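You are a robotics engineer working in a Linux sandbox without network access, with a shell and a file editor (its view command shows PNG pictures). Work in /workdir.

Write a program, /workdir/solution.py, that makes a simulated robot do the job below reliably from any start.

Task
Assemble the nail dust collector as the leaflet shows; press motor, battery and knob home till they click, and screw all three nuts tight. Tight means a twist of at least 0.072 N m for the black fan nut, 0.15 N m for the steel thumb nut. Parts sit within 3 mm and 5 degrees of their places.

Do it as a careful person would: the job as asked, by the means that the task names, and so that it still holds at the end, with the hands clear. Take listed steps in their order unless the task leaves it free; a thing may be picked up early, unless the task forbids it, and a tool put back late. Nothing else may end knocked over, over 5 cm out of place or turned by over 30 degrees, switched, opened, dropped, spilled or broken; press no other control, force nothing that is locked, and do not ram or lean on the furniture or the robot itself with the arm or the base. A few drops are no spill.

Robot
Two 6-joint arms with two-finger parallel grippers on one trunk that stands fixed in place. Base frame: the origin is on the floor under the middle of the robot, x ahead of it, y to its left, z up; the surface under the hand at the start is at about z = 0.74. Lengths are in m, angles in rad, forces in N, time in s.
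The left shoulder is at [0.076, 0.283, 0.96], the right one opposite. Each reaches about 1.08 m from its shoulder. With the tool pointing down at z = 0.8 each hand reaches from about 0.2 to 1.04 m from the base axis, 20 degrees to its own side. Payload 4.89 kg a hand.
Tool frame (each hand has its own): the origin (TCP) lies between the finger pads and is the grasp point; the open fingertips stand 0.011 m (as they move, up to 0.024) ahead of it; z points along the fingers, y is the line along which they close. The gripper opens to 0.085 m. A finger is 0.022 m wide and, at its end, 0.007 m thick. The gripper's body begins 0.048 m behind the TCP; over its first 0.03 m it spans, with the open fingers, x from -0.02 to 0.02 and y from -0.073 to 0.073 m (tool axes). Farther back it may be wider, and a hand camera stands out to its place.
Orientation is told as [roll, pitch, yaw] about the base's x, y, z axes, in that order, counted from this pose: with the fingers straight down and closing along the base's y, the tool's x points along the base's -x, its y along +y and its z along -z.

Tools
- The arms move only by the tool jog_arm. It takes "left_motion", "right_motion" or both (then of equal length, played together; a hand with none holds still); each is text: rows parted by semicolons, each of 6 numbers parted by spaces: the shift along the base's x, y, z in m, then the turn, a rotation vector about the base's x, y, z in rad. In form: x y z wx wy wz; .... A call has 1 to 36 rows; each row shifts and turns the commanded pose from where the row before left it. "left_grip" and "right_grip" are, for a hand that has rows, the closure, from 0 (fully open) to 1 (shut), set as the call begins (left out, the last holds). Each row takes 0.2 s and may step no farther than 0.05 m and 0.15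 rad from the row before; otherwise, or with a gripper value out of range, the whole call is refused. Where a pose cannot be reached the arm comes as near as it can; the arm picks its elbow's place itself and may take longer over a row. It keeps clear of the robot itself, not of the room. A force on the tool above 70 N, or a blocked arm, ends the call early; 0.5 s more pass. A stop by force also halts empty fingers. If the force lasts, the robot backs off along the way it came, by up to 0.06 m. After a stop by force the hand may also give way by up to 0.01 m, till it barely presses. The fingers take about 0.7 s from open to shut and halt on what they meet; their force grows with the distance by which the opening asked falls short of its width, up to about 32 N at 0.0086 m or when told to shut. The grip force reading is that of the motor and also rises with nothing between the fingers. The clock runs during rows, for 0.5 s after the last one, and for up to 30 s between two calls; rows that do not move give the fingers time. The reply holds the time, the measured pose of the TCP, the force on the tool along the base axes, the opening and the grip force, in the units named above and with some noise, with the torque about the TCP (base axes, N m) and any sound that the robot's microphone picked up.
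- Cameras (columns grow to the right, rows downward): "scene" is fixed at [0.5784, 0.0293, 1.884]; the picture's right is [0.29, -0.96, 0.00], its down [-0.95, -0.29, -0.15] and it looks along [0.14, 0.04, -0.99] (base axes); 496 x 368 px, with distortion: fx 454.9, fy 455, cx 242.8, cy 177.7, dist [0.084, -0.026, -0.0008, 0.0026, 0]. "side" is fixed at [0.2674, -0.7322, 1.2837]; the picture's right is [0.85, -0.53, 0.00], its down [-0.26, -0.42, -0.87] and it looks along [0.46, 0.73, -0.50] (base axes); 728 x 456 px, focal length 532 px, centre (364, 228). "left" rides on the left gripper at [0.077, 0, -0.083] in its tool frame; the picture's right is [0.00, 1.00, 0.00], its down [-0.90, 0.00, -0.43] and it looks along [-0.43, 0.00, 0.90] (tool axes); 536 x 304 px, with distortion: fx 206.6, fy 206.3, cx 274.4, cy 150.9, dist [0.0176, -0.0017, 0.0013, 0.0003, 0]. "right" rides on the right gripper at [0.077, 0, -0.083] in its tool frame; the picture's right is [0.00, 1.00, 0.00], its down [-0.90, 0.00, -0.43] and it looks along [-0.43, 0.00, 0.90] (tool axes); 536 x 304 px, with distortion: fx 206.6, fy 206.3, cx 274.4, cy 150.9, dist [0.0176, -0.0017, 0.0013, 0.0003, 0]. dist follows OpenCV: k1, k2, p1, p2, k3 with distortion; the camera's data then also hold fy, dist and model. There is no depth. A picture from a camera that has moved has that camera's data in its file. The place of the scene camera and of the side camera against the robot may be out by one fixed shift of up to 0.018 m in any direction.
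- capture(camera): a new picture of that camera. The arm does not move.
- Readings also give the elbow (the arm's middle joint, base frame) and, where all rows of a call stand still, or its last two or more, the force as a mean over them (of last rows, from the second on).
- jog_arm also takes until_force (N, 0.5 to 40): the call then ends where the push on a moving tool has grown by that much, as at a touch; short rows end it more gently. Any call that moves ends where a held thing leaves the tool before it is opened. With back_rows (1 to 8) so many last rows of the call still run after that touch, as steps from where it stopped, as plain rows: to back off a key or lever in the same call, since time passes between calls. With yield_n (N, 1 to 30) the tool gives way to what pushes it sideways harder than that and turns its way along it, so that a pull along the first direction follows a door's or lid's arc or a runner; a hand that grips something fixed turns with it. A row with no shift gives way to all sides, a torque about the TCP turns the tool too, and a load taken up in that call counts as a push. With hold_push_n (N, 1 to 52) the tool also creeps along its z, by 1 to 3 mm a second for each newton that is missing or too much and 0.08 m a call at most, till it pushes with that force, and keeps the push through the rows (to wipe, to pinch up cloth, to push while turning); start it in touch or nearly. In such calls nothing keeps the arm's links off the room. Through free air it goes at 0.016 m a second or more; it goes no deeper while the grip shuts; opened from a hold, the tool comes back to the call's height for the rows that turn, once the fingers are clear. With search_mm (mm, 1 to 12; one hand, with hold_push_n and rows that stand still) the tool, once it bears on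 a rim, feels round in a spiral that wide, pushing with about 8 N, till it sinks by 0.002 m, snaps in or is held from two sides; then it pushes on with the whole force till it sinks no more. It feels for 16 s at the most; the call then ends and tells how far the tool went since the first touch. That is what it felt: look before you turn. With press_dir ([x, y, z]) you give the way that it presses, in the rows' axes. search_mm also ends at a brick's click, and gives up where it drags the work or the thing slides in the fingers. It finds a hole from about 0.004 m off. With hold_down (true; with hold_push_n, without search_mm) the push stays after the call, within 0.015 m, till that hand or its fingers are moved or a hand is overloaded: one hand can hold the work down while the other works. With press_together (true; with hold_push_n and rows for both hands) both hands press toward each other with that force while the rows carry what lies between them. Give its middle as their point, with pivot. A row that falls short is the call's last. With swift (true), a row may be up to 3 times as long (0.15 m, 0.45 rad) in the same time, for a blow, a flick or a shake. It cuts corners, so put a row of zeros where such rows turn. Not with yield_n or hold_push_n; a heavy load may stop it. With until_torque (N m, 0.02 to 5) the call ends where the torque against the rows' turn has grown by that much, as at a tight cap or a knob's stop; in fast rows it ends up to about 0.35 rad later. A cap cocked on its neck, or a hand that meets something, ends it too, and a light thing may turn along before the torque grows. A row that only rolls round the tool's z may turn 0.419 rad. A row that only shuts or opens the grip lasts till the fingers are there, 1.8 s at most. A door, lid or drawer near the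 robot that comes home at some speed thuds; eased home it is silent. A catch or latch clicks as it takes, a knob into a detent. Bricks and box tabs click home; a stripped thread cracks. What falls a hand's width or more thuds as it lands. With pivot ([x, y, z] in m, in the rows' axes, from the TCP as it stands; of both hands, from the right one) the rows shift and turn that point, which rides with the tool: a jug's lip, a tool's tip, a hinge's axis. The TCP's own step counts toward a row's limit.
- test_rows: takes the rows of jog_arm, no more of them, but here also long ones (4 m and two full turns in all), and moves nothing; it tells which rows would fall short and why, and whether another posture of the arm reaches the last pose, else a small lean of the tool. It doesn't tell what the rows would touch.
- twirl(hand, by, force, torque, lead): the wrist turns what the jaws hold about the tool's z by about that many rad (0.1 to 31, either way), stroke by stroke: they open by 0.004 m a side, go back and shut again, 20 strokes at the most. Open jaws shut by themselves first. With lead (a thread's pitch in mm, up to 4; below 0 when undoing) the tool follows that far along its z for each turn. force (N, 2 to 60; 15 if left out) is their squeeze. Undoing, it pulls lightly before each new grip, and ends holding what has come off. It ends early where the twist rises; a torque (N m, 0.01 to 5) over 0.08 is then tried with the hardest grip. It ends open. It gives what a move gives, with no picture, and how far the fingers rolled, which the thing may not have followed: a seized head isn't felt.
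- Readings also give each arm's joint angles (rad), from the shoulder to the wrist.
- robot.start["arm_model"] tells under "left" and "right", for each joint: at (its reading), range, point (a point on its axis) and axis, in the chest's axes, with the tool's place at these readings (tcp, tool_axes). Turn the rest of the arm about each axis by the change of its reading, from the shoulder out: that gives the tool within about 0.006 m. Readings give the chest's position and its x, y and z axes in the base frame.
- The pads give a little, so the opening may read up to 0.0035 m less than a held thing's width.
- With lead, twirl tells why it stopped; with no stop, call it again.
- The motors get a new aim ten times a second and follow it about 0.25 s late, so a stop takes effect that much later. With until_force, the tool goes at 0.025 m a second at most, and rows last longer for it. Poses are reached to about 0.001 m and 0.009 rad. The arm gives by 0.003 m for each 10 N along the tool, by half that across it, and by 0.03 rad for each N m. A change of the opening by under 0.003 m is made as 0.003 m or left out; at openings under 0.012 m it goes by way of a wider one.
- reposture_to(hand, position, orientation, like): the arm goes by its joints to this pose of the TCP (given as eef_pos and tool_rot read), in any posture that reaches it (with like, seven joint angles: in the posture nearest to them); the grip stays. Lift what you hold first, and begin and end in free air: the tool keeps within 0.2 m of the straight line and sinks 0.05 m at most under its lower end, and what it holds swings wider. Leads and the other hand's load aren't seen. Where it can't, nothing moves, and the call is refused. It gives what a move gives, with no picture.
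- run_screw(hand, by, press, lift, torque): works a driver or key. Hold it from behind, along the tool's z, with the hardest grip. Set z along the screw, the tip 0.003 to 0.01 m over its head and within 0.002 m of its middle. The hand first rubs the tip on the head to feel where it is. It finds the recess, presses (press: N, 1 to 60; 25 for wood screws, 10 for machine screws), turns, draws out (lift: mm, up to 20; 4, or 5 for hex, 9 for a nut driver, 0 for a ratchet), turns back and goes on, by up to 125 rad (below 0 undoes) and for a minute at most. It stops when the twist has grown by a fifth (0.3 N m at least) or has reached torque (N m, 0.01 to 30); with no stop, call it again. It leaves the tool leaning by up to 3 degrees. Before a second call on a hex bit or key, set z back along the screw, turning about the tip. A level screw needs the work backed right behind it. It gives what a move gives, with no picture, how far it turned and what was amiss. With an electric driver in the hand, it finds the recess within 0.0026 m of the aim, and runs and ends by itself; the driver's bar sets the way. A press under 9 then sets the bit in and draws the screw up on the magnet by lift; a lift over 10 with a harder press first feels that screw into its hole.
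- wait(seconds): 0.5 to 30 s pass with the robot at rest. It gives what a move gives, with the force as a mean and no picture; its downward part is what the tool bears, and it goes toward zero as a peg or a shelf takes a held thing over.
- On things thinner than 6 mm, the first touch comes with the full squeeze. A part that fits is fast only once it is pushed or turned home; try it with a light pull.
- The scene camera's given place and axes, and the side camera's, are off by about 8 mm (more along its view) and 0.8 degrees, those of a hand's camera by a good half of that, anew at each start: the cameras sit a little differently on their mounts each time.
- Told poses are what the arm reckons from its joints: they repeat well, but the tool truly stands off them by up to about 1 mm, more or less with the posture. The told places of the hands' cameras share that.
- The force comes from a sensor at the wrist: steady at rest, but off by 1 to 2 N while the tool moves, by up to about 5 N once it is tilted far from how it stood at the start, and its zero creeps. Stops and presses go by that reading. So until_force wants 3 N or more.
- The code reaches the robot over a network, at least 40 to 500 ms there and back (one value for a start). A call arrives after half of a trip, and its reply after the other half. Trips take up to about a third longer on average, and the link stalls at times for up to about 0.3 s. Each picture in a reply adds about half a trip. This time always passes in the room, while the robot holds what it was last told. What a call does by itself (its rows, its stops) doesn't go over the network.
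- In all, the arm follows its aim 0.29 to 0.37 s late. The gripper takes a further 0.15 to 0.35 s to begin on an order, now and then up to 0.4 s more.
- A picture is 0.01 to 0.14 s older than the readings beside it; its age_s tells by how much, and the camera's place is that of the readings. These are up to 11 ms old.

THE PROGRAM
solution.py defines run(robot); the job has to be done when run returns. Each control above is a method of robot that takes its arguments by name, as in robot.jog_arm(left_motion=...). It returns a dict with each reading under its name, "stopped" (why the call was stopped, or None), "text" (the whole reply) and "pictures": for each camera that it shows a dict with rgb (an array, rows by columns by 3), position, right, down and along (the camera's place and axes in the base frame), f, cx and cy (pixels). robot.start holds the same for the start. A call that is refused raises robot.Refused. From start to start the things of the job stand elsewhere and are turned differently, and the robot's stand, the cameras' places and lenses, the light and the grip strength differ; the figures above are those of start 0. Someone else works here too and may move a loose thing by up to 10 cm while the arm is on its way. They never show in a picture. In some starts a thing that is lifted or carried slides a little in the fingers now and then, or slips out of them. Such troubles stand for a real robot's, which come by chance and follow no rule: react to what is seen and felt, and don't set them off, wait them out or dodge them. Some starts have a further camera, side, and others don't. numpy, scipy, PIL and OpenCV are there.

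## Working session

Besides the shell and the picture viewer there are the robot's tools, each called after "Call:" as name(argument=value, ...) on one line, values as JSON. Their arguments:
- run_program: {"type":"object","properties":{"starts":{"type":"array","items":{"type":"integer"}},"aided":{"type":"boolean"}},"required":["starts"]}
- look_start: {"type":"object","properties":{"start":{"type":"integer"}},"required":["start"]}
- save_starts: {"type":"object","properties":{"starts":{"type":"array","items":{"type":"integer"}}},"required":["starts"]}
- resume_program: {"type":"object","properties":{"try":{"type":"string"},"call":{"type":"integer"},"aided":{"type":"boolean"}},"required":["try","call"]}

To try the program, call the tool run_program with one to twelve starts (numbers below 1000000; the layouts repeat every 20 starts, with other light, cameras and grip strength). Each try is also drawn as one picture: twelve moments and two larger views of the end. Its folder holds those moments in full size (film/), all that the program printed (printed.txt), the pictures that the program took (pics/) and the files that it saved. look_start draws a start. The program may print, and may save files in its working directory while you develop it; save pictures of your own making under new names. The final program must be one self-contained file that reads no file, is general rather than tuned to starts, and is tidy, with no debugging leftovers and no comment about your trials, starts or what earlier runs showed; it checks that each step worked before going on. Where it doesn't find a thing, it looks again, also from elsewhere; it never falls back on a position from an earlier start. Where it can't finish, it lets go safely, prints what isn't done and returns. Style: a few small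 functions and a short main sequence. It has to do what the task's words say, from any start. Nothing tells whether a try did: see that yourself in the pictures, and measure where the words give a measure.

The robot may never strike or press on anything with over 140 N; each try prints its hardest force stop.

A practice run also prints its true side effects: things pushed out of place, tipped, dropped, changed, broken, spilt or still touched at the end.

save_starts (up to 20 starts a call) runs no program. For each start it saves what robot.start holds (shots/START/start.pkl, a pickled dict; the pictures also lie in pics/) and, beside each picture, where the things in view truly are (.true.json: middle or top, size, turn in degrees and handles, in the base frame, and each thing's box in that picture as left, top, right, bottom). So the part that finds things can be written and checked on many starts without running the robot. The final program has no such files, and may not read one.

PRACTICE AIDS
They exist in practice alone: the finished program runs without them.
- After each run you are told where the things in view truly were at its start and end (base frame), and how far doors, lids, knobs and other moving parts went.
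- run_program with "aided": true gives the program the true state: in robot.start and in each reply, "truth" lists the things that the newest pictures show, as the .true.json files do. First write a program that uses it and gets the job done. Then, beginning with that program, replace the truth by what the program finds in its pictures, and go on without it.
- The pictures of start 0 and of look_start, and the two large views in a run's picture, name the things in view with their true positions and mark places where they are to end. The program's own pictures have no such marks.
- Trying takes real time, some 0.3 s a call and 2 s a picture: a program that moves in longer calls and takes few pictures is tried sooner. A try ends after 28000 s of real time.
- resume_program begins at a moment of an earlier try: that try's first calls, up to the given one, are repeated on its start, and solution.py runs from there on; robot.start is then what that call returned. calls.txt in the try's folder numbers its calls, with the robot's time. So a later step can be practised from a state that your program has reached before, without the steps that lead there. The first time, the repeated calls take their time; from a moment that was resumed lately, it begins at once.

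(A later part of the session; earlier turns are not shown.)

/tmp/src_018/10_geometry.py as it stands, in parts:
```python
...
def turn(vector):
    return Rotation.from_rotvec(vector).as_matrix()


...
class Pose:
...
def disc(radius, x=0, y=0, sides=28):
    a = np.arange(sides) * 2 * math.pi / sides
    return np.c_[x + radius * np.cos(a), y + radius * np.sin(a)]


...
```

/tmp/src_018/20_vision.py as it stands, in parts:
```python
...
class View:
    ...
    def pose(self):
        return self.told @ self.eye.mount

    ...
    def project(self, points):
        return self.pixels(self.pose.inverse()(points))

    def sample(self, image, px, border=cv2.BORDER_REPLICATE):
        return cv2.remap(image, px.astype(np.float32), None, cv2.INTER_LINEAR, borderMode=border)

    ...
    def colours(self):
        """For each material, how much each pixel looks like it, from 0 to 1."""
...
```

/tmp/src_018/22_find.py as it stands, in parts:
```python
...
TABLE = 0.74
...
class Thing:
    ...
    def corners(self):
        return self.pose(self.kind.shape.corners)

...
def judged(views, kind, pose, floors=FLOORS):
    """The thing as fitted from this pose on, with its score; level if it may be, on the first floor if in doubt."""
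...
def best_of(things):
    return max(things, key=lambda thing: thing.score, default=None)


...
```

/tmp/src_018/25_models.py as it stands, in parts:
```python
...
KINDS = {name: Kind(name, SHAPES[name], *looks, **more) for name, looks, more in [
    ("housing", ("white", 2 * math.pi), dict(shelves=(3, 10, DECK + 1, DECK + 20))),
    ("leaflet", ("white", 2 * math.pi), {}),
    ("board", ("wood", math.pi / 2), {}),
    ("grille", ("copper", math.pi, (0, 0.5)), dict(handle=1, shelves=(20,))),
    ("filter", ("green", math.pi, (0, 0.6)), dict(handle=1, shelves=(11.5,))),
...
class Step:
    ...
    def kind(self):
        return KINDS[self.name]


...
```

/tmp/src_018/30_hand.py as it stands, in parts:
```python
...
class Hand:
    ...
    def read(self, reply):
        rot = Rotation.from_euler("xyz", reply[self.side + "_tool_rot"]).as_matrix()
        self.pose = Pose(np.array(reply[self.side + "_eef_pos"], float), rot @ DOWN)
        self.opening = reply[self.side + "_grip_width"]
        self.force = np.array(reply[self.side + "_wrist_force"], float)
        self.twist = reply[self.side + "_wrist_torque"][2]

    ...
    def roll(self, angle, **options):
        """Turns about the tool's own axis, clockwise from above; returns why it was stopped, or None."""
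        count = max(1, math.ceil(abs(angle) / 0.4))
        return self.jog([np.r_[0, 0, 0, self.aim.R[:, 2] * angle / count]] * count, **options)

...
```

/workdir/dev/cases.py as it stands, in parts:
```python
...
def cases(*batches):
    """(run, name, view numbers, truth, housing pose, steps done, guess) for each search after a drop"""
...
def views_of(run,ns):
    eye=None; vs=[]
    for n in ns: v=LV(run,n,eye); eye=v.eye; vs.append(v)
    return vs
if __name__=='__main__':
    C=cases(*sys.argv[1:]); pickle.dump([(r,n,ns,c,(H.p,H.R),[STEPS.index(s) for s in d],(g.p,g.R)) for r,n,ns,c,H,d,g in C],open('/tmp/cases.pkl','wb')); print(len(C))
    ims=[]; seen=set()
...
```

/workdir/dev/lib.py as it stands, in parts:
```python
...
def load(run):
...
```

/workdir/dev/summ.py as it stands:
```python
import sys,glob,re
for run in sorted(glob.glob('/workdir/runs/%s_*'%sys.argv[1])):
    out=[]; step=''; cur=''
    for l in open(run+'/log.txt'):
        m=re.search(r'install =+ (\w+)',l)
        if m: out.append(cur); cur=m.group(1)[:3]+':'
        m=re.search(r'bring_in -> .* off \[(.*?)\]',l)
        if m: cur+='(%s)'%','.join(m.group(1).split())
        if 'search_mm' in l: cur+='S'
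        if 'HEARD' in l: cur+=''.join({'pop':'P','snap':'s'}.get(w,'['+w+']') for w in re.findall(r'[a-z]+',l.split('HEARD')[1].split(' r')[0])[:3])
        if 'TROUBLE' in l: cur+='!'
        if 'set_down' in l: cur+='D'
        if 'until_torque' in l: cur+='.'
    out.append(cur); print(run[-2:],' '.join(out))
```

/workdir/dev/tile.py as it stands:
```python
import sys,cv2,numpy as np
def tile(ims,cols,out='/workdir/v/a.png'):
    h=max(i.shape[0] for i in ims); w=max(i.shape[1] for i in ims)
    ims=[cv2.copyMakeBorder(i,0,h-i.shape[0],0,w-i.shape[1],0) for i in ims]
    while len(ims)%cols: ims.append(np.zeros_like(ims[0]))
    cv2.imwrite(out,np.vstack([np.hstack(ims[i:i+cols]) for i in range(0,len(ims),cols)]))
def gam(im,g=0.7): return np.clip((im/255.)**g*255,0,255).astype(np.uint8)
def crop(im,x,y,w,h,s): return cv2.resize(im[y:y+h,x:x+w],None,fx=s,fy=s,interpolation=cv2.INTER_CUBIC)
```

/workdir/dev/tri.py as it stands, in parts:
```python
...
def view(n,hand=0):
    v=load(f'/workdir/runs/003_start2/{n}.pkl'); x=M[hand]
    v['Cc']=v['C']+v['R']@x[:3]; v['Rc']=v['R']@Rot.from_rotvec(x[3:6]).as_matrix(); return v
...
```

View /workdir/v/a.png

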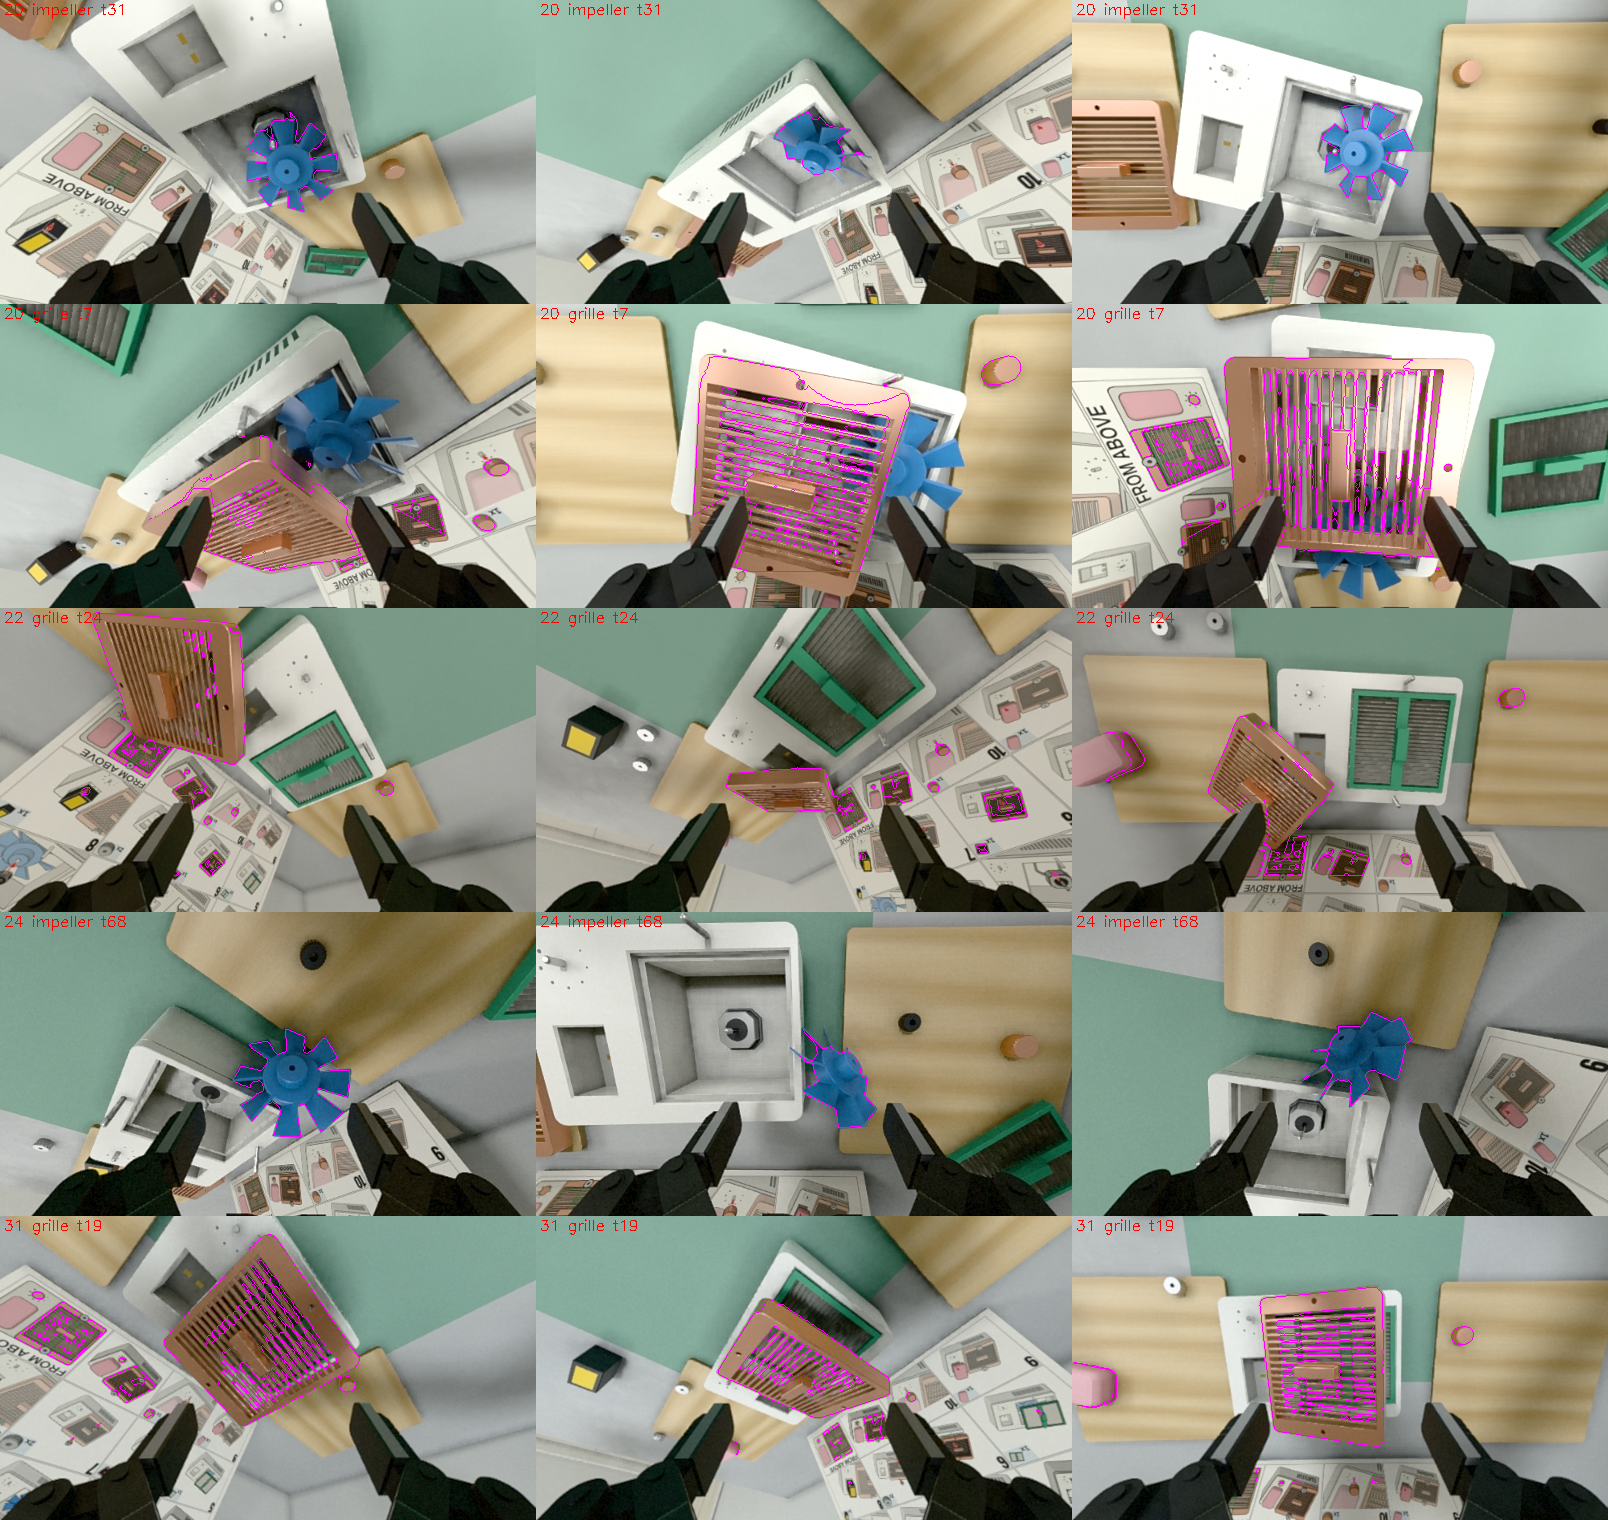

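```bash
cd /workdir; export OMP_NUM_THREADS=1 OPENBLAS_NUM_THREADS=1; python3 -c "import scipy;print(scipy.__version__)"; cat > /tmp/t.py <<'E'
from lib import *
from cases import views_of
from scipy.optimize import differential_evolution
import time
def on_colour(views, kind, place):
    shape = kind.shape
    points = shape.points[::len(shape.points) // 90 + 1] - shape.middle
    maps = [cv2.GaussianBlur(np.where(view.free, cv2.dilate(view.colours[kind.colour], np.ones((5, 5))), np.float32(0.45)),(0,0),1.5) for view in views]
    def attitudes(x):
        return (Rotation.from_rotvec(x[..., 3:] * [1, 1, 0]) * Rotation.from_rotvec(x[..., 3:] * Z)).as_matrix()
    def miss(x):
        world = points @ attitudes(x.T).swapaxes(1, 2) + x.T[:, None, :3]
        return (TABLE - world[..., 2]).clip(0).max(1) * 30 - sum(view.sample(m, view.project(world.reshape(-1, 3)).reshape(len(world), -1, 2)).mean(1) for view, m in zip(views, maps))
    bounds = [(place[0] - .15, place[0] + .15), (place[1] - .15, place[1] + .15), (TABLE, TABLE + .13), (-1.6, 1.6), (-1.6, 1.6), (-3.2, 3.2)]
    r = differential_evolution(miss, bounds, popsize=25, maxiter=150, tol=0, polish=False, vectorized=True, updating='deferred', seed=0, strategy=STRAT, recombination=.9)
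    R = attitudes(r.x)
    return Pose(r.x[:3] - R @ shape.middle, R), -r.fun/len(views)
def tumbled(views, kind, place):
    shape=kind.shape; rough,s=on_colour(views,kind,place)
    atts=[rough.R@turn(X*f)@turn(Z*y) for f in (0,math.pi) for y in (np.arange(0,kind.period,.11) if kind.period<1 else (0,math.pi/2))]
    mid=rough(shape.middle)
    best=best_of(judged(views,kind,Pose(mid-R@shape.middle,R)) for R in atts)
    best=best_of([best,judged(views,kind,best.pose)])
    return rough,s,best
STRAT=os.environ.get('ST','currenttobest1bin')
if __name__=='__main__':
  C=pickle.load(open('/tmp/cases.pkl','rb')); ims=[]
  for run,name,ns,c,H,done,g in C:
    if name not in sys.argv[1:]: continue
    vs=views_of(run,ns); t0=time.process_time(); rough,s,b=tumbled(vs,KINDS[name],g[0]); S=KINDS[name].shape
    print(run[-2:],name,ns[0],'true z%.0f t%d'%(c['centre'][2]*1e3-740,c['tilt']),'| rough',(rough(S.middle)-c['centre'])*1e3,'t%.0f s%.2f'%(np.degrees(rough.tilt),s),'| fit',(b.middle-c['centre'])*1e3,'t%.0f s%.2f'%(np.degrees(b.pose.tilt),b.score),'cpu%.0f'%(time.process_time()-t0),flush=True)
E
(./py /tmp/t.py grille pad battery > /tmp/t1.txt 2>&1 &) ; ./py /tmp/t.py impeller filter; sleep 1; cat /tmp/t1.txt
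```

```text
1.16.1
20 impeller 47 true z62 t31 | rough [  1.2   1.1 -12.4] t43 s0.96 | fit [  0.    2.1 -10.3] t39 s0.25 cpu1
20 impeller 50 true z62 t31 | rough [ -2.5   7.9 -11.3] t83 s0.98 | fit [ -3.1   6.7 -12.9] t82 s0.25 cpu1
20 filter 130 true z89 t12 | rough [ 1.5 -0.4 -2.7] t12 s0.84 | fit [ 0.4 -0.7 -0.6] t12 s0.72 cpu1
21 impeller 47 true z20 t8 | rough [ 0.7 -0.6 -0.5] t9 s0.97 | fit [-0.3  0.2 -0.4] t8 s0.63 cpu2
21 filter 129 true z20 t0 | rough [134.3 -20.6 107.1] t17 s0.45 | fit [129.6 -15.6  -0.2] t0 s0.03 cpu0
22 impeller 58 true z20 t8 | rough [ 0.9 -1.  -2.3] t9 s0.96 | fit [-0.1 -0.7 -0.3] t8 s0.62 cpu2
22 filter 84 true z50 t32 | rough [  5.5 -10.1  42.9] t79 s0.59 | fit [  5.8 -10.7  49.6] t100 s0.28 cpu1
22 filter 87 true z50 t32 | rough [137.6 -13.7  79.8] t17 s0.45 | fit [135.8 -13.8 -33. ] t4 s0.15 cpu1
23 impeller 64 true z49 t124 | rough [ 1.4 11.3  4.5] t58 s0.90 | fit [-0.  11.4  7. ] t56 s0.43 cpu2
23 impeller 67 true z49 t124 | rough [ 1.4 10.1 -0.2] t67 s0.94 | fit [0.3 9.9 2.8] t64 s0.27 cpu2
24 impeller 56 true z60 t68 | rough [ 3.7 -0.5 -8.2] t75 s0.96 | fit [-0.1  0.2  0.2] t68 s0.53 cpu2
24 impeller 59 true z60 t68 | rough [ 16.9  -2.6 -11.3] t99 s0.92 | fit [ 16.8  -2.6 -11.6] t102 s0.21 cpu1
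24 filter 190 true z63 t33 | rough [ 1.2  1.1 -2.4] t34 s0.88 | fit [-0.4  0.9  0.3] t33 s0.64 cpu1
24 filter 193 true z63 t33 | rough [ 0.9  0.5 -1.9] t34 s0.90 | fit [-0.1  0.4 -0.1] t33 s0.65 cpu1
26 impeller 47 true z21 t0 | rough [ 2.  -0.7 -3.2] t4 s0.98 | fit [ 0.1 -0.3 -0.6] t0 s0.70 cpu2
26 filter 120 true z78 t5 | rough [ 0.4 -0.7 -1.7] t4 s0.95 | fit [-0.5 -0.7  0.4] t5 s0.73 cpu1
30 impeller 95 true z21 t0 | rough [ 2.2 -1.  -3. ] t4 s0.98 | fit [ 0.2 -0.8 -0.6] t0 s0.71 cpu2
30 filter 188 true z20 t0 | rough [105.8 -14.2 105.9] t16 s0.45 | fit [108.  -16.   -0.2] t0 s0.10 cpu1
31 impeller 47 true z19 t7 | rough [ 0.5 -0.5 -1.1] t6 s0.91 | fit [-0.4 -0.2 -0.2] t7 s0.56 cpu2
31 filter 93 true z54 t36 | rough [ 150.9 -167.6   69.9] t28 s0.45 | fit [ 150.9 -167.6   69.9] t28 s0.00 cpu0
31 filter 96 true z54 t36 | rough [153.3   1.5  74.1] t15 s0.45 | fit [149.4   0.2 -34.2] t0 s0.09 cpu0
33 impeller 58 true z62 t32 | rough [-0.3 -0.8 -1.9] t38 s0.96 | fit [-0.7  0.6  0.2] t32 s0.59 cpu2
33 impeller 61 true z62 t32 | rough [ -2.5   1.8 -12.8] t46 s0.98 | fit [-0.4  0.6  1. ] t33 s0.62 cpu1
33 filter 150 true z82 t37 | rough [ 1.2  0.9 -1.4] t37 s0.84 | fit [-0.   0.3 -0.6] t39 s0.53 cpu1
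34 impeller 47 true z21 t0 | rough [ 1.7 -0.8 -3.1] t4 s0.96 | fit [-0.  -0.5 -0.6] t0 s0.74 cpu2
34 filter 135 true z20 t0 | rough [69.7 -6.8 71.1] t88 s0.50 | fit [ 67.3 -10.2  73.8] t92 s0.18 cpu1
34 filter 138 true z20 t0 | rough [124.8  -1.  109.8] t17 s0.45 | fit [122.7  -1.3  -0.2] t0 s0.06 cpu1
39 impeller 47 true z21 t0 | rough [ 0.5 -1.2 -1.4] t5 s0.96 | fit [-0.6 -1.5 -0.6] t0 s0.69 cpu2
20 grille 163 true z98 t7 | rough [ 15.5 -14.3 -31.8] t31 s0.89 | fit [ 16.3 -14.1 -31.6] t150 s0.29 cpu1
20 grille 166 true z98 t7 | rough [  4.7  -0.3 -43.8] t31 s0.83 | fit [  4.1  -0.  -43.7] t30 s0.20 cpu1
21 grille 144 true z81 t14 | rough [ 10.7  -2.4 -19.9] t28 s0.99 | fit [ 11.8  -1.5 -19.7] t27 s0.30 cpu1
22 grille 106 true z62 t24 | rough [ 7.2 -4.8 -6.7] t26 s0.97 | fit [ 0.6 -0.5 -5.6] t150 s0.53 cpu1
24 grille 212 true z58 t25 | rough [ 1.2 -1.6 -2.5] t28 s0.97 | fit [-0.5 -0.3 -0.6] t25 s0.61 cpu1
24 grille 215 true z58 t25 | rough [ 2.5 -0.3 -5.8] t27 s0.96 | fit [-1.  -0.2  0. ] t25 s0.59 cpu1
24 battery 254 true z28 t12 | rough [ 0.8  6.4 -4.4] t7 s0.90 | fit [-0.8  0.4  1.7] t12 s0.78 cpu1
24 pad 275 true z22 t0 | rough [ 0.3 -1.   0.9] t18 s0.98 | fit [-0.7 -0.2  0.4] t0 s0.58 cpu1
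26 grille 135 true z96 t6 | rough [  7.2   0.9 -38.5] t40 s0.99 | fit [  6.1   0.4 -38.5] t39 s0.29 cpu1
30 grille 220 true z87 t0 | rough [ 17.1  -6.3 -41. ] t20 s0.97 | fit [ 16.5  -9.8 -40.5] t23 s0.37 cpu1
30 grille 223 true z87 t0 | rough [ 14.8   5.4 -30.3] t31 s0.98 | fit [ 15.8   5.  -27. ] t33 s0.29 cpu1
31 grille 115 true z108 t19 | rough [  6.6   8.7 -40.5] t57 s1.00 | fit [ 11.4  11.4 -39.7] t122 s0.25 cpu1
34 grille 153 true z59 t19 | rough [ 12.9  -1.4 -19.7] t17 s0.91 | fit [ 13.3  -0.3 -23.5] t162 s0.29 cpu1
```

```bash
cd /workdir; export OMP_NUM_THREADS=1 OPENBLAS_NUM_THREADS=1; python3 - <<'E'
s=open('/tmp/t.py').read()
a=s.index('def on_colour'); b=s.index('def tumbled')
s=s[:a]+'''TAU=float(os.environ.get('TAU',.4))
def blots(view,colour):
    mask=cv2.morphologyEx(((view.colours[colour]>0.5)&view.free).astype(np.uint8),cv2.MORPH_OPEN,np.ones((2,2)))
    for contour in cv2.findContours(mask,cv2.RETR_EXTERNAL,cv2.CHAIN_APPROX_SIMPLE)[0]:
        cv2.fillConvexPoly(mask,cv2.convexHull(contour),1)
    return mask
def on_colour(views, kind, place):
    shape = kind.shape
    points = shape.corners[ConvexHull(shape.corners).vertices] - shape.middle
    sums=[np.cumsum((blots(v,kind.colour)-TAU)*v.free,1,dtype=np.float32) for v in views]
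    ways=disc(1,sides=16)
    def attitudes(x):
        return (Rotation.from_rotvec(x[..., 3:] * [1, 1, 0]) * Rotation.from_rotvec(x[..., 3:] * Z)).as_matrix()
    def miss(x):
        world = points @ attitudes(x.T).swapaxes(1, 2) + x.T[:, None, :3]
        total=(TABLE - world[..., 2]).clip(0).max(1) * 3e5
        for view,F in zip(views,sums):
            px=view.project(world.reshape(-1, 3)).reshape(len(world), -1, 2)
            rim=np.take_along_axis(px,(px@ways.T).argmax(1)[...,None],1); step=np.roll(rim,-1,1)-rim
            total-=sum((view.sample(F,rim+step*t)*step[...,1]).sum(1) for t in (.1,.3,.5,.7,.9))/5
        return total
    bounds = [(place[0] - .15, place[0] + .15), (place[1] - .15, place[1] + .15), (TABLE, TABLE + .13), (-1.6, 1.6), (-1.6, 1.6), (-3.2, 3.2)]
    r = differential_evolution(miss, bounds, popsize=25, maxiter=150, tol=0, polish=False, vectorized=True, updating='deferred', seed=0, strategy=STRAT, recombination=.9)
    R = attitudes(r.x)
    return Pose(r.x[:3] - R @ shape.middle, R), -r.fun/len(views)/1e4
'''+s[b:]
open('/tmp/t.py','w').write(s)
E
(./py /tmp/t.py grille pad battery > /tmp/t1.txt 2>&1 &) ; ./py /tmp/t.py impeller filter; sleep 1; cat /tmp/t1.txt
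```

```text
20 impeller 47 true z62 t31 | rough [-0.3 -0.2  0.1] t33 s0.32 | fit [ 0.  -0.2  0.1] t31 s0.59 cpu2
20 impeller 50 true z62 t31 | rough [0.2 0.2 1.8] t32 s0.39 | fit [0.3 0.  0.9] t32 s0.60 cpu2
20 filter 130 true z89 t12 | rough [ 1.7  0.9 -3.5] t15 s0.45 | fit [ 0.4 -0.7 -0.6] t12 s0.72 cpu1
21 impeller 47 true z20 t8 | rough [1.  0.1 2.5] t7 s0.37 | fit [-0.3  0.2 -0.4] t8 s0.63 cpu2
21 filter 129 true z20 t0 | rough [1.2 0.  0.2] t1 s0.66 | fit [-0.6 -0.2 -0.2] t0 s0.81 cpu1
22 impeller 58 true z20 t8 | rough [ 1.  -0.8  0.3] t8 s0.33 | fit [-0.1 -0.7 -0.3] t8 s0.62 cpu2
22 filter 84 true z50 t32 | rough [-0.8 -0.2  2.2] t34 s0.81 | fit [ 1.2 -1.4  0.7] t33 s0.60 cpu1
22 filter 87 true z50 t32 | rough [-3.1  0.2  2.9] t31 s0.74 | fit [ 1.1 -1.1  0.7] t33 s0.62 cpu1
23 impeller 64 true z49 t124 | rough [ 3.9  9.4 -0.4] t56 s0.21 | fit [ 3.2 10.  -0.2] t55 s0.20 cpu2
23 impeller 67 true z49 t124 | rough [0.8 4.3 0.7] t52 s0.28 | fit [-0.4  4.1  1.1] t128 s0.24 cpu2
24 impeller 56 true z60 t68 | rough [ 0.6 -0.5  0.3] t70 s0.38 | fit [-0.3  0.1  0.3] t68 s0.53 cpu2
24 impeller 59 true z60 t68 | rough [ 1.8  0.9 -0. ] t70 s0.24 | fit [-0.3  0.1  0.4] t68 s0.50 cpu2
24 filter 190 true z63 t33 | rough [-3.2  0.3  2.9] t31 s0.50 | fit [-0.4  0.9  0.3] t33 s0.64 cpu1
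24 filter 193 true z63 t33 | rough [-5.6  2.2  2.4] t33 s0.79 | fit [-0.1  0.4 -0.1] t33 s0.65 cpu1
26 impeller 47 true z21 t0 | rough [ 1.4 -0.6  0.3] t1 s0.37 | fit [ 0.1 -0.3 -0.6] t0 s0.70 cpu2
26 filter 120 true z78 t5 | rough [-0.7 -0.9  1.6] t5 s0.60 | fit [-0.5 -0.7  0.4] t5 s0.73 cpu1
30 impeller 95 true z21 t0 | rough [ 1.5 -1.2  0.3] t0 s0.38 | fit [ 0.2 -0.8 -0.6] t0 s0.71 cpu2
30 filter 188 true z20 t0 | rough [-2.2  0.2  8.2] t6 s0.62 | fit [ 0.  -0.7 -0.2] t0 s0.77 cpu1
31 impeller 47 true z19 t7 | rough [0.7 0.  1.3] t5 s0.29 | fit [-0.4 -0.2 -0.2] t6 s0.56 cpu2
31 filter 93 true z54 t36 | rough [-3.7 -1.2  3.8] t32 s1.11 | fit [ 0.2 -0.5 -0.4] t36 s0.66 cpu1
31 filter 96 true z54 t36 | rough [-5.   0.3  2.7] t36 s0.79 | fit [ 0.2 -0.4 -0.5] t37 s0.64 cpu1
33 impeller 58 true z62 t32 | rough [-0.3  0.4  1. ] t34 s0.35 | fit [-0.7  0.6  0.2] t32 s0.59 cpu2
33 impeller 61 true z62 t32 | rough [-0.7  0.6  2.5] t33 s0.42 | fit [-0.4  0.7  1. ] t33 s0.62 cpu2
33 filter 150 true z82 t37 | rough [0.2 0.8 2.4] t37 s0.64 | fit [ 0.6  0.6 -0.2] t38 s0.54 cpu1
34 impeller 47 true z21 t0 | rough [ 1.7 -0.2 -0. ] t3 s0.35 | fit [-0.  -0.5 -0.6] t0 s0.74 cpu2
34 filter 135 true z20 t0 | rough [ 28.4 100.6 103.2] t69 s1.18 | fit [ 28.5  99.9 101.1] t68 s0.00 cpu1
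34 filter 138 true z20 t0 | rough [-7.   1.1  4.4] t4 s0.68 | fit [-5.4 -0.5 -0.2] t0 s0.57 cpu1
39 impeller 47 true z21 t0 | rough [ 1.2 -0.9  1.6] t4 s0.35 | fit [-0.6 -1.5 -0.6] t0 s0.69 cpu2
20 grille 163 true z98 t7 | rough [2.2 0.8 3.7] t9 s1.79 | fit [ 0.8 -0.4  0.3] t8 s0.56 cpu1
20 grille 166 true z98 t7 | rough [ 22.  -12.6  28.3] t29 s2.52 | fit [ 22.2 -11.6  28.2] t149 s0.19 cpu1
21 grille 144 true z81 t14 | rough [0.5 0.8 1.5] t13 s0.78 | fit [-0.2  0.2 -0.7] t14 s0.67 cpu1
22 grille 106 true z62 t24 | rough [-7.3  7.3 24.3] t19 s0.68 | fit [ -7.    7.2 -37.4] t4 s0.28 cpu1
24 grille 212 true z58 t25 | rough [-3.9  1.7  7.1] t24 s0.64 | fit [-0.5 -0.3 -0.6] t25 s0.61 cpu1
24 grille 215 true z58 t25 | rough [-0.7 -0.1  1.9] t24 s1.14 | fit [-1.  -0.2  0. ] t25 s0.59 cpu1
24 battery 254 true z28 t12 | rough [-5.7  7.5 12.3] t98 s0.16 | fit [-6.8  8.  13.7] t81 s0.17 cpu1
24 pad 275 true z22 t0 | rough [-0.3  0.1  5.8] t6 s0.24 | fit [-0.7 -0.2  0.4] t0 s0.58 cpu1
26 grille 135 true z96 t6 | rough [2.  1.7 4.3] t7 s0.89 | fit [-0.  -0.2 -0.6] t6 s0.66 cpu1
30 grille 220 true z87 t0 | rough [-2.2  0.8  2.3] t9 s1.97 | fit [-0.8 -0.4 -0.6] t0 s0.61 cpu1
30 grille 223 true z87 t0 | rough [-1.4  1.   3. ] t2 s1.07 | fit [-1.  -0.3 -0.9] t0 s0.62 cpu1
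31 grille 115 true z108 t19 | rough [0.1 0.3 2.2] t18 s1.03 | fit [-0.6 -0.2 -0.5] t19 s0.58 cpu1
34 grille 153 true z59 t19 | rough [0.9 1.1 1.4] t19 s1.19 | fit [ 0.   0.6 -0.2] t20 s0.60 cpu1
```

```bash
cd /workdir; export OMP_NUM_THREADS=1 OPENBLAS_NUM_THREADS=1; cat > /tmp/m2.py <<'E'
sys_path=__import__('sys').path.insert(0,'/tmp')
from t import *
ims=[]
for run,name,n in (('017_start34','filter',135),('017_start20','grille',166),('017_start24','battery',254)):
    for v in views_of(run,[n,n+1,n+2]) if 0 else views_of(run,[n,n+1,n+2]):
        im=gam(v.rgb[:,:,::-1]).copy(); cs,_=cv2.findContours(blots(v,KINDS[name].colour),cv2.RETR_LIST,cv2.CHAIN_APPROX_NONE); cv2.drawContours(im,cs,-1,(255,0,255),1); ims.append(im)
tile(ims,3)
E
./py /tmp/m2.py; ./stp 017_start30 1 | head -50
```

```text
63@90 install =========== motor
73@120 search -> motor [570.2 346.7 748. ] y37.5 t0.0 s0.71 v30
73@120 inspect -> left motor [570.2 346.7 748. ] y37.5 t0.0 s0.71 v30
73@120 best_grasp -> price 1 sq 1 wall 77 str 402 [570.2 346.7 778.7] head 0.65 tilt 0.00 w38 o54 room {} v30
78@127 l feel{6} [570.7 346.4 778.4] yaw 0.65 F [0.3 0.3 0.5] T [-2. 5. 0.] w 54.4 ff 0 
80@130 take -> w 38.0 held [ -0.2 0. -30.6] y0.0 t0.0 v31
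84@138 DROP motor 9/20 over [-183.4 -33.3 70.4]
84@138 TROUBLE the motor was dropped motor [603.6 166.4 810.4] y15.1 t0.3 s0.00
91@148 refit_housing -> True [628.6 -18.3 740. ] y-92.7 t0.0 ['0.67', '0.83'] v33
101@162 search -> motor [601.7 121. 765.6] y-24.5 t123.1 s0.63 v36
109@175 search -> motor [601.8 120.9 765.6] y-22.2 t123.1 s0.53 v39
109@175 inspect -> left motor [601.8 120.9 765.6] y-22.2 t123.1 s0.53 v39
109@175 best_grasp -> price 756 sq 0 wall 334 str 694 [617.7 114.4 781.7] head -0.39 tilt 0.65 w38 o46 room {'housing': -4.7} v39
114@200 l feel{6} [636.4 99.2 818.1] yaw -0.41 F [ 0. 2.2 -0.6] T [-21. 7. 16.] w 46.8 ff 0 r3 touch
114@200 TROUBLE the motor can't be reached: the fingers met something
121@212 refit_housing -> True [627.9 -18.8 740. ] y-93.5 t0.0 ['0.42', '0.51'] v42
129@224 search -> motor [602.1 127.5 765.8] y-18.5 t123.4 s0.48 v45
129@224 inspect -> left motor [602.1 127.5 765.8] y-18.5 t123.4 s0.48 v45
129@224 best_grasp -> price 730 sq 0 wall 297 str 631 [609.7 125.1 782.7] head -0.30 tilt 0.45 w38 o54 room {'housing': -4.2} v45
134@247 l feel{6} [627.5 118.4 823.2] yaw -0.30 F [0.4 0.9 5.6] T [-35. 10. 9.] w 54.8 ff 2 r3 touch
134@247 TROUBLE the motor can't be reached: the fingers met something
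141@257 refit_housing -> True [627.9 -18.4 740. ] y-93.5 t0.0 ['0.44', '0.53'] v48
147@266 search -> motor [601.8 127.3 765.5] y-16.5 t123.2 s0.58 v51
147@266 inspect -> left motor [601.8 127.3 765.5] y-16.5 t123.2 s0.58 v51
147@266 best_grasp -> price 727 sq 0 wall 329 str 741 [622.1 121.2 779.1] head -0.29 tilt 0.85 w38 o46 room {'housing': -4.6, 'board': 8.6} v51
152@293 l feel{6} [641.4 110.8 803.3] yaw -0.29 F [ 0.4 3.3 -0.6] T [-26. 11. 33.] w 48.0 ff 0 r3 touch
152@293 TROUBLE the motor can't be reached: the fingers met something
180@328 take_stock -> leaflet [784.7 -22.5 740. ] y-89.8 t0.0 s0.47
 board [ 622.7 -301.6 740. ] y90.2 t0.0 s0.66
 board [621.5 281.8 740. ] y0.1 t0.0 s0.68
 grille [ 661.9 -249.8 748. ] y90.0 t0.0 s0.73
 filter [746.6 382.3 748. ] y116.2 t0.0 s0.79
 impeller [560.7 252.4 748. ] y25.1 t0.0 s0.80
 pad [ 749.4 -403.4 745.5] y22.0 t8.8 s0.44
 battery [ 430.2 -237.3 740. ] y84.0 t0.0 s0.86
 motor [609.6 159.3 767.8] y34.5 t128.1 s0.69
 knob [627.8 342.1 748. ] y0.4 t0.0 s0.73
 fan_nut [624.6 413.5 748. ] y-0.4 t0.0 s0.80
 thumb_nut [ 451.8 -456.1 740. ] y0.2 t0.0 s0.84
 thumb_nut [ 546.3 -251.9 748. ] y2.3 t0.0 s0.74 v64
185@360 refit_housing -> False [627.9 -18.4 740. ] y-93.5 t0.0 ['0.07', '0.11'] v66
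191@370 find_housing -> housing [625.3 12.9 740. ] y-99.4 t0.0 s0.88 v69
195@382 refit_housing -> True [625.5 12.8 740. ] y-99.4 t0.0 ['0.70', '0.81'] v71
203@395 search -> motor [609.4 159.5 768.1] y36.6 t127.5 s0.59 v74
203@395 inspect -> left motor [609.4 159.5 768.1] y36.6 t127.5 s0.59 v74
203@395 best_grasp -> price 762 sq 0 wall 315 str 678 [620.9 153.7 778.5] head -0.54 tilt 0.65 w42 o58 room {'housing': -4.7, 'board': 8.5} v74
208@436 l feel{6} [636.9 136.2 815.3] yaw -0.57 F [ 0.8 -0.6 4.5] T [-36. 22. 23.] w 56.8 ff 2 r3 touch
208@436 TROUBLE the motor can't be reached: the fingers met something
215@449 refit_housing -> True [624.8 13. 740. ] y-99.9 t0.0 ['0.43', '0.48'] v77
223@463 search -> motor [610.6 162.7 768.2] y29.5 t127.6 s0.65 v80
```

View /workdir/v/a.png

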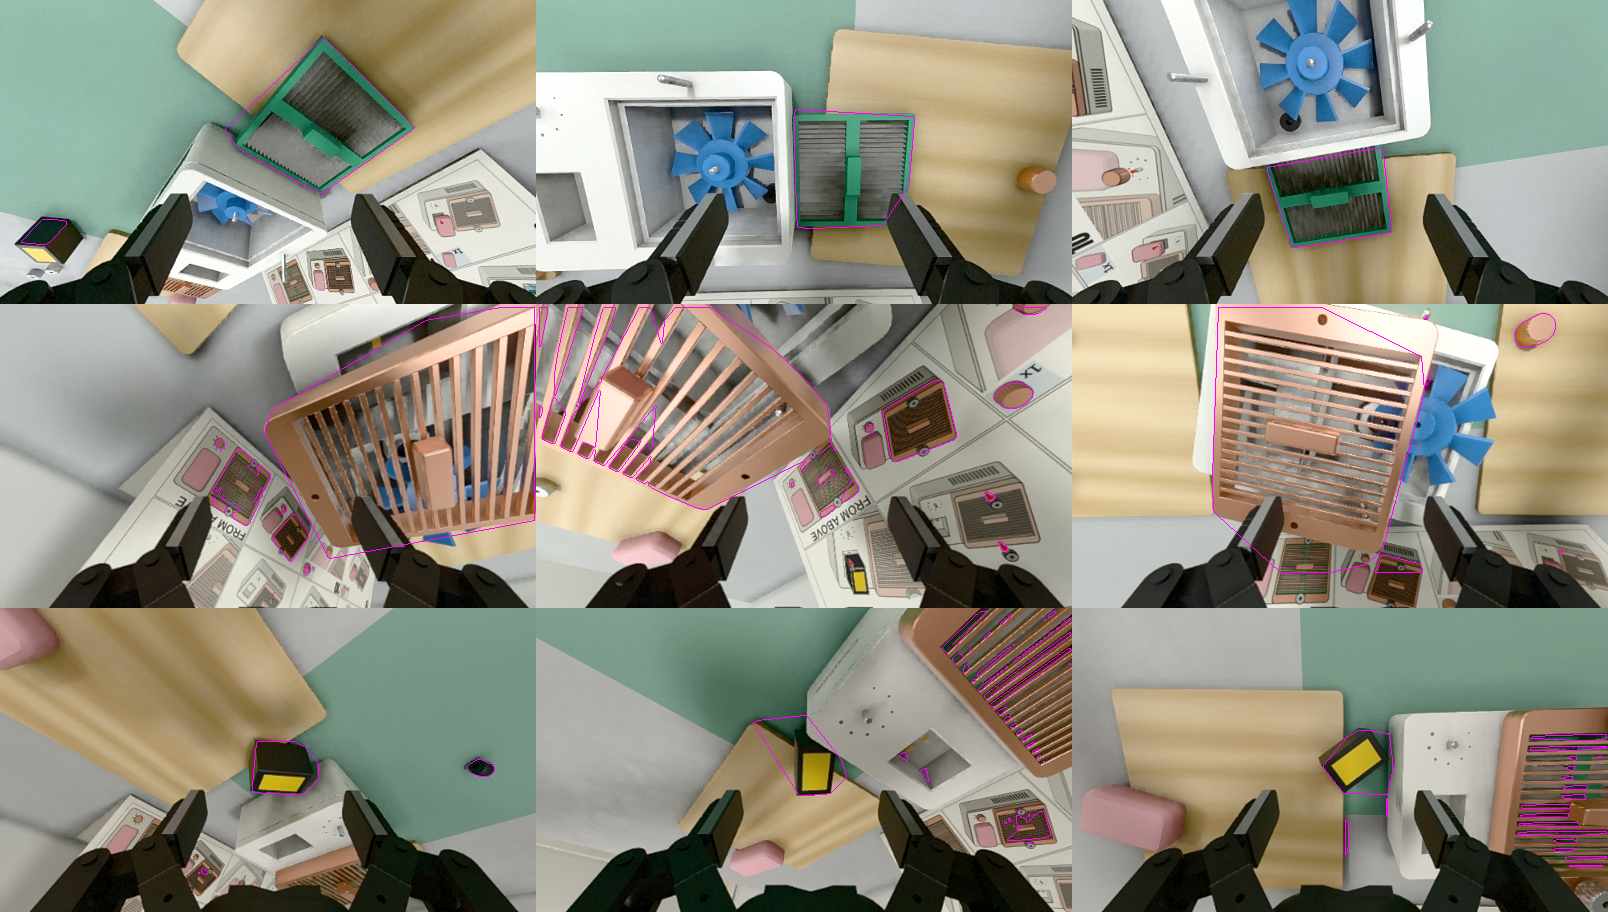

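```bash
cd /workdir; python3 dev/summ.py 016 | sed 's/.*fan:\(\S*\).*/\1/' | tr '\n' ' '; echo; for s in 69 73 72 65 71; do echo "== $s"; W=170 ./stp 018_start$s 3 | sed -n '/check_load/,$p' | grep -v "refit\|in_place"; done
```

```text
(-0.,0.2,4.5)......... !(-0.,0.5,4.4)P.s..P.s..... (-0.2,0.7,4.1)P.s........ D(-0.4,-0.1,4.1)......... SP[the][left](-2.3,3.3,3.1)........s (-0.3,0.6,4.4)........P.s D!P(-0.3,-0.3,4.3).s........ P(-0.2,-0.1,4.4).sP.s....... (-0.1,0.6,4.)......... (-0.1,0.2,4.4)......... (0.4,-0.4,5.6).........s (0.,0.6,4.4)..P.s...... 
== 69
195@371 check_load v59 was 0.38 slid 0.42 dz 0.5 free 0.48 d [ 0.9 -0.8 1.3] t5.9
198@377 l feel{5} [704.9 16.6 813.3] yaw 2.36 F [-0.4 0. 1.7] T [3. 1. 0.] w 20.0 ff 38 r10 touch
198@377 bring_in -> goal [705.2 16.1 809. ] off [-0.3 0.5 4.3] v59
200@381 l roll [705. 15.7 812.5] yaw -2.35 F [-1.5 -2.6 4.4] T [ 2. 14. 0.] w 19.6 ff 38 
206@394 l roll [705.3 16.1 810. ] yaw -2.34 F [-0.8 -0.1 3.8] T [ 3. -2. 0.] w 19.6 ff 38 
212@408 l roll [705.3 16. 809.6] yaw -2.35 F [-0.2 0.5 3.6] T [13. 6. 0.] w 19.6 ff 37 
218@421 l roll [704.3 15.5 809.8] yaw -2.35 F [ 0.2 -1.3 3.6] T [5. 2. 1.] w 19.6 ff 38 HEARD pop 
219@423 l {} [704. 16.3 807.8] yaw -2.35 F [ 0.2 -0.6 0.4] T [ 7. 3. -1.] w 27.8 ff 0 HEARD snap 
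224@434 l roll [705.1 15.9 811.1] yaw -2.35 F [0.3 1.2 4.5] T [ 8. 11. 0.] w 19.6 ff 38 
230@447 l roll [705. 15.9 810.3] yaw -2.34 F [-0.7 1.2 4.8] T [1. 1. 1.] w 19.6 ff 38 
236@460 l roll [703.9 15.1 810. ] yaw -2.35 F [-1.1 -4.4 3.8] T [-10. 0. 1.] w 19.6 ff 39 
242@473 l roll [704.2 15.4 809.9] yaw -2.35 F [ 0.8 -1.6 4.1] T [6. 6. 5.] w 20.0 ff 38 
248@484 l roll [704.8 15.7 810.6] yaw 2.21 F [ 1.7 -0.4 0.4] T [ 10. 4. -11.] w 19.6 ff 38 r2 torque
260@499 tighten -> True zero -0.020 [8, 11, 11, 14] v59
263@506 l {push 30} [705.3 15.1 807.5] yaw 2.16 F [-4.8 0.5 27.7] T [ 9. 18. -5.] w 19.6 ff 38 
== 73
145@283 check_load v46 was 0.38 slid 0.51 dz 0.6 free 0.61 d [ 0.9 -1.5 2. ] t5.8
148@290 l feel{5} [673.5 20.7 813.1] yaw 2.35 F [1.2 0.9 0.9] T [-9. 17. 1.] w 19.8 ff 37 r11 touch
148@290 bring_in -> goal [673.7 20.5 808.9] off [-0.2 0.2 4.2] v46
150@294 l roll [673.3 20.6 812.5] yaw -2.35 F [0.4 2.1 3.9] T [-15. 24. 2.] w 19.8 ff 37 
156@308 l roll [673.7 20.8 810.2] yaw -2.35 F [0.1 1.2 3.4] T [-7. 20. 1.] w 19.8 ff 37 
162@322 l roll [673.4 20.4 809.9] yaw -2.35 F [ 0. -0.9 4. ] T [-8. 26. 1.] w 19.5 ff 36 
168@336 l roll [672.9 20.8 809.7] yaw -2.35 F [-0.8 1.2 2.9] T [-12. 16. 0.] w 19.5 ff 37 HEARD pop 
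169@339 l {} [672.9 20.8 809.8] yaw -2.35 F [ 1. 1.3 -0.7] T [-19. 15. -1.] w 27.5 ff 0 HEARD snap 
174@351 l roll [672.1 20.3 810.5] yaw -2.35 F [ 1. -1.5 3.5] T [-29. 23. 1.] w 19.5 ff 37 HEARD pop 
175@353 l {} [672.1 20. 810.4] yaw -2.35 F [ 1.2 1.7 -0.5] T [-23. 18. 0.] w 27.5 ff 0 HEARD snap 
180@365 l roll [672.7 20.4 810.2] yaw -2.34 F [0.6 2.6 3.9] T [-12. 23. 1.] w 19.5 ff 37 
186@378 l roll [672.8 20.7 810. ] yaw -2.35 F [0.1 3. 3.8] T [-3. 27. 1.] w 19.5 ff 37 
192@392 l roll [672.2 20.2 810.3] yaw -2.34 F [ 1.7 -0.8 5.6] T [-9. 23. 5.] w 19.5 ff 37 
198@404 l roll [672.8 21.1 810.6] yaw 2.18 F [ 1.9 1.4 -0.3] T [-19. 24. -6.] w 19.5 ff 37 r3 torque
211@421 tighten -> True zero -0.005 [7, 8, 11, 11, 11] v46
214@428 l {push 30} [673.1 20.7 808.9] yaw 2.11 F [-6.4 4.3 27.9] T [-7. 30. -2.] w 19.8 ff 37 
== 72
145@275 check_load v46 was 0.13 slid 0.29 dz 0.7 free 0.55 d [-0.6 0.9 -1. ] t5.9
148@281 l feel{5} [664.1 75.7 813.1] yaw 2.35 F [-1. -0.1 0.6] T [ -2. -14. 0.] w 19.6 ff 26 r9 touch
148@281 bring_in -> goal [664.7 75.1 809.2] off [-0.6 0.6 3.9] v46
150@285 l roll [664. 75.1 812.5] yaw -2.35 F [-1.9 0.4 5.2] T [3. 2. 1.] w 19.6 ff 27 
156@298 l roll [664.7 75.5 810.2] yaw -2.34 F [-1. 0.5 4.6] T [-4. 8. 1.] w 19.6 ff 26 
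162@311 l roll [663.9 75. 810. ] yaw -2.35 F [-2.2 -2.3 5. ] T [ 1. 7. -1.] w 19.6 ff 27 
168@324 l roll [663.7 75.1 809.9] yaw -2.35 F [-0.3 -1.6 3.9] T [-19. -8. 1.] w 19.6 ff 26 
174@337 l roll [663.2 74.6 811.1] yaw -2.35 F [ 0. -0.7 6.1] T [7. 5. 0.] w 19.6 ff 27 HEARD pop 
175@340 l {} [663.2 74.5 811.1] yaw -2.35 F [-0.1 -0.2 0. ] T [ 2. -1. -1.] w 28.0 ff 0 HEARD snap 
180@350 l roll [663.4 74.8 809.7] yaw -2.35 F [-0.5 1.5 3.8] T [10. -7. 2.] w 19.6 ff 26 
186@364 l roll [663. 75. 810.] yaw -2.34 F [-1.5 -3. 4.5] T [-3. 17. 0.] w 20.0 ff 27 
192@377 l roll [664. 75.5 809.8] yaw -2.34 F [-1.8 0. 4.1] T [ 7. -10. 5.] w 20.0 ff 27 
198@388 l roll [663.9 74.9 810.4] yaw 2.13 F [-0.7 -2.2 0.2] T [11. -1. 3.] w 20.0 ff 27 r3 torque
217@410 tighten -> True zero 0.003 [5, 4, 7, 7, 9, 10, 10, 9, 15, 15, 14] v46
220@418 l {push 30} [663.3 74.4 805.7] yaw 1.85 F [-4.9 1.3 28.6] T [ 1. 11. 1.] w 20.0 ff 27 
== 65
172@297 check_load v52 was 0.30 slid 0.31 dz 0.6 free 0.40 d [-0.8 0.9 -1.7] t3.2
175@302 l feel{5} [672.5 97.7 817. ] yaw 2.35 F [-0.2 0.3 1.8] T [5. 3. 2.] w 19.9 ff 29 r8 touch
176@320 l {push 5, 'search_mm': 4} [672.6 97.2 813.4] yaw 2.35 F [-3.9 2. 5.9] T [5. 4. 0.] w 19.6 ff 29 HEARD pop the left tool went since the first touch: [0.0003, -0.0
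176@320 bring_in -> goal [672.2 98. 809.1] off [ 0.4 -0.8 4.3] v52
178@324 l roll [672.7 96.4 812.2] yaw -2.35 F [-3.7 0.9 10.7] T [-1. 14. 2.] w 19.6 ff 29 
184@337 l roll [673.2 97.5 807.7] yaw -2.35 F [-3.4 2.2 5.4] T [ 7. 17. 2.] w 19.6 ff 28 
190@350 l roll [672.5 97.2 810.1] yaw -2.35 F [-1.6 1. 7.2] T [-2. 5. 0.] w 19.6 ff 28 
196@362 l roll [671.5 97.2 809.5] yaw -2.35 F [-0.1 -1.5 4.3] T [-10. -2. 2.] w 19.6 ff 28 
202@375 l roll [672. 97.7 809.9] yaw -2.35 F [ 0.1 -1.6 3.7] T [-3. -9. 2.] w 19.6 ff 29 
208@388 l roll [671.2 97.2 810.4] yaw -2.35 F [-0.7 -1.2 4.6] T [-7. 0. 4.] w 19.9 ff 29 
214@400 l roll [671.6 97.3 809.2] yaw -2.35 F [1.7 0. 4.6] T [ -5. -11. 2.] w 19.9 ff 29 
220@412 l roll [672.1 97.1 810.9] yaw -2.35 F [-0.2 0.7 3.9] T [ 3. -2. 5.] w 19.9 ff 30 
226@423 l roll [671.8 97.1 810.4] yaw 2.15 F [ 1.2 -0.6 0.1] T [ 4. 1. -8.] w 19.6 ff 29 r3 torque
238@436 tighten -> True zero 0.010 [2, 13, 15, 14] v52
241@442 l {push 30} [672.3 96.8 806.1] yaw 2.17 F [-2.8 1.3 28.9] T [ 5. 18. 0.] w 19.9 ff 29 HEARD snap 
== 71
146@271 check_load v46 was 0.25 slid 0.33 dz 0.6 free 0.48 d [-0.6 -0. -0.6] t5.7
149@276 l feel{5} [598.8 11.6 817. ] yaw 2.35 F [0. 0.5 1. ] T [ 3. -2. 1.] w 19.9 ff 29 r8 touch
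150@284 l {push 5, 'search_mm': 4} [597. 11.8 814.3] yaw 2.35 F [-1.5 0.2 1.9] T [-3. -5. -1.] w 19.7 ff 29 HEARD pop r10 it sank and bears again, or is held from two sid
150@284 bring_in -> goal [599.2 11.5 808.9] off [-2.2 0.3 5.4] v46
152@289 l roll [598.4 10.9 813.4] yaw -2.35 F [ 0.3 -1.4 5.6] T [-18. -6. 1.] w 19.7 ff 28 
158@301 l roll [598.2 11.6 809.7] yaw -2.35 F [ 1.7 -1.3 4.6] T [ -7. -25. 1.] w 19.7 ff 29 
164@315 l roll [598. 11.3 809.4] yaw -2.35 F [ 1.5 -2.6 3.4] T [ 11. -23. 2.] w 19.7 ff 29 
170@328 l roll [598.5 11. 809.5] yaw -2.35 F [0.9 0.7 3.7] T [ 2. -24. 0.] w 19.7 ff 29 
176@342 l roll [598.6 11.4 809.8] yaw -2.35 F [ 0.9 -0.1 3.5] T [ 12. -15. -1.] w 19.7 ff 29 
182@356 l roll [598.4 11. 810.9] yaw -2.35 F [1.5 1. 3.6] T [-2. -8. 0.] w 19.7 ff 29 
188@368 l roll [598.6 11.5 811. ] yaw -2.35 F [-1. -1. 4.1] T [-6. -5. 1.] w 19.7 ff 29 
194@382 l roll [598.7 10.8 809.5] yaw -2.35 F [1.2 0.1 4.2] T [ 3. -17. 2.] w 19.7 ff 29 
200@392 l roll [598.4 12.2 810.9] yaw 2.10 F [-0.1 0.6 1. ] T [-13. -5. -8.] w 19.7 ff 29 r3 torque
213@407 tighten -> True zero -0.013 [0, 9, 11, 12, 13] v46
216@414 l {push 30} [599.4 11. 806.6] yaw 2.12 F [-4.8 5.5 30.1] T [11. 12. -2.] w 19.9 ff 29 HEARD snap 
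```

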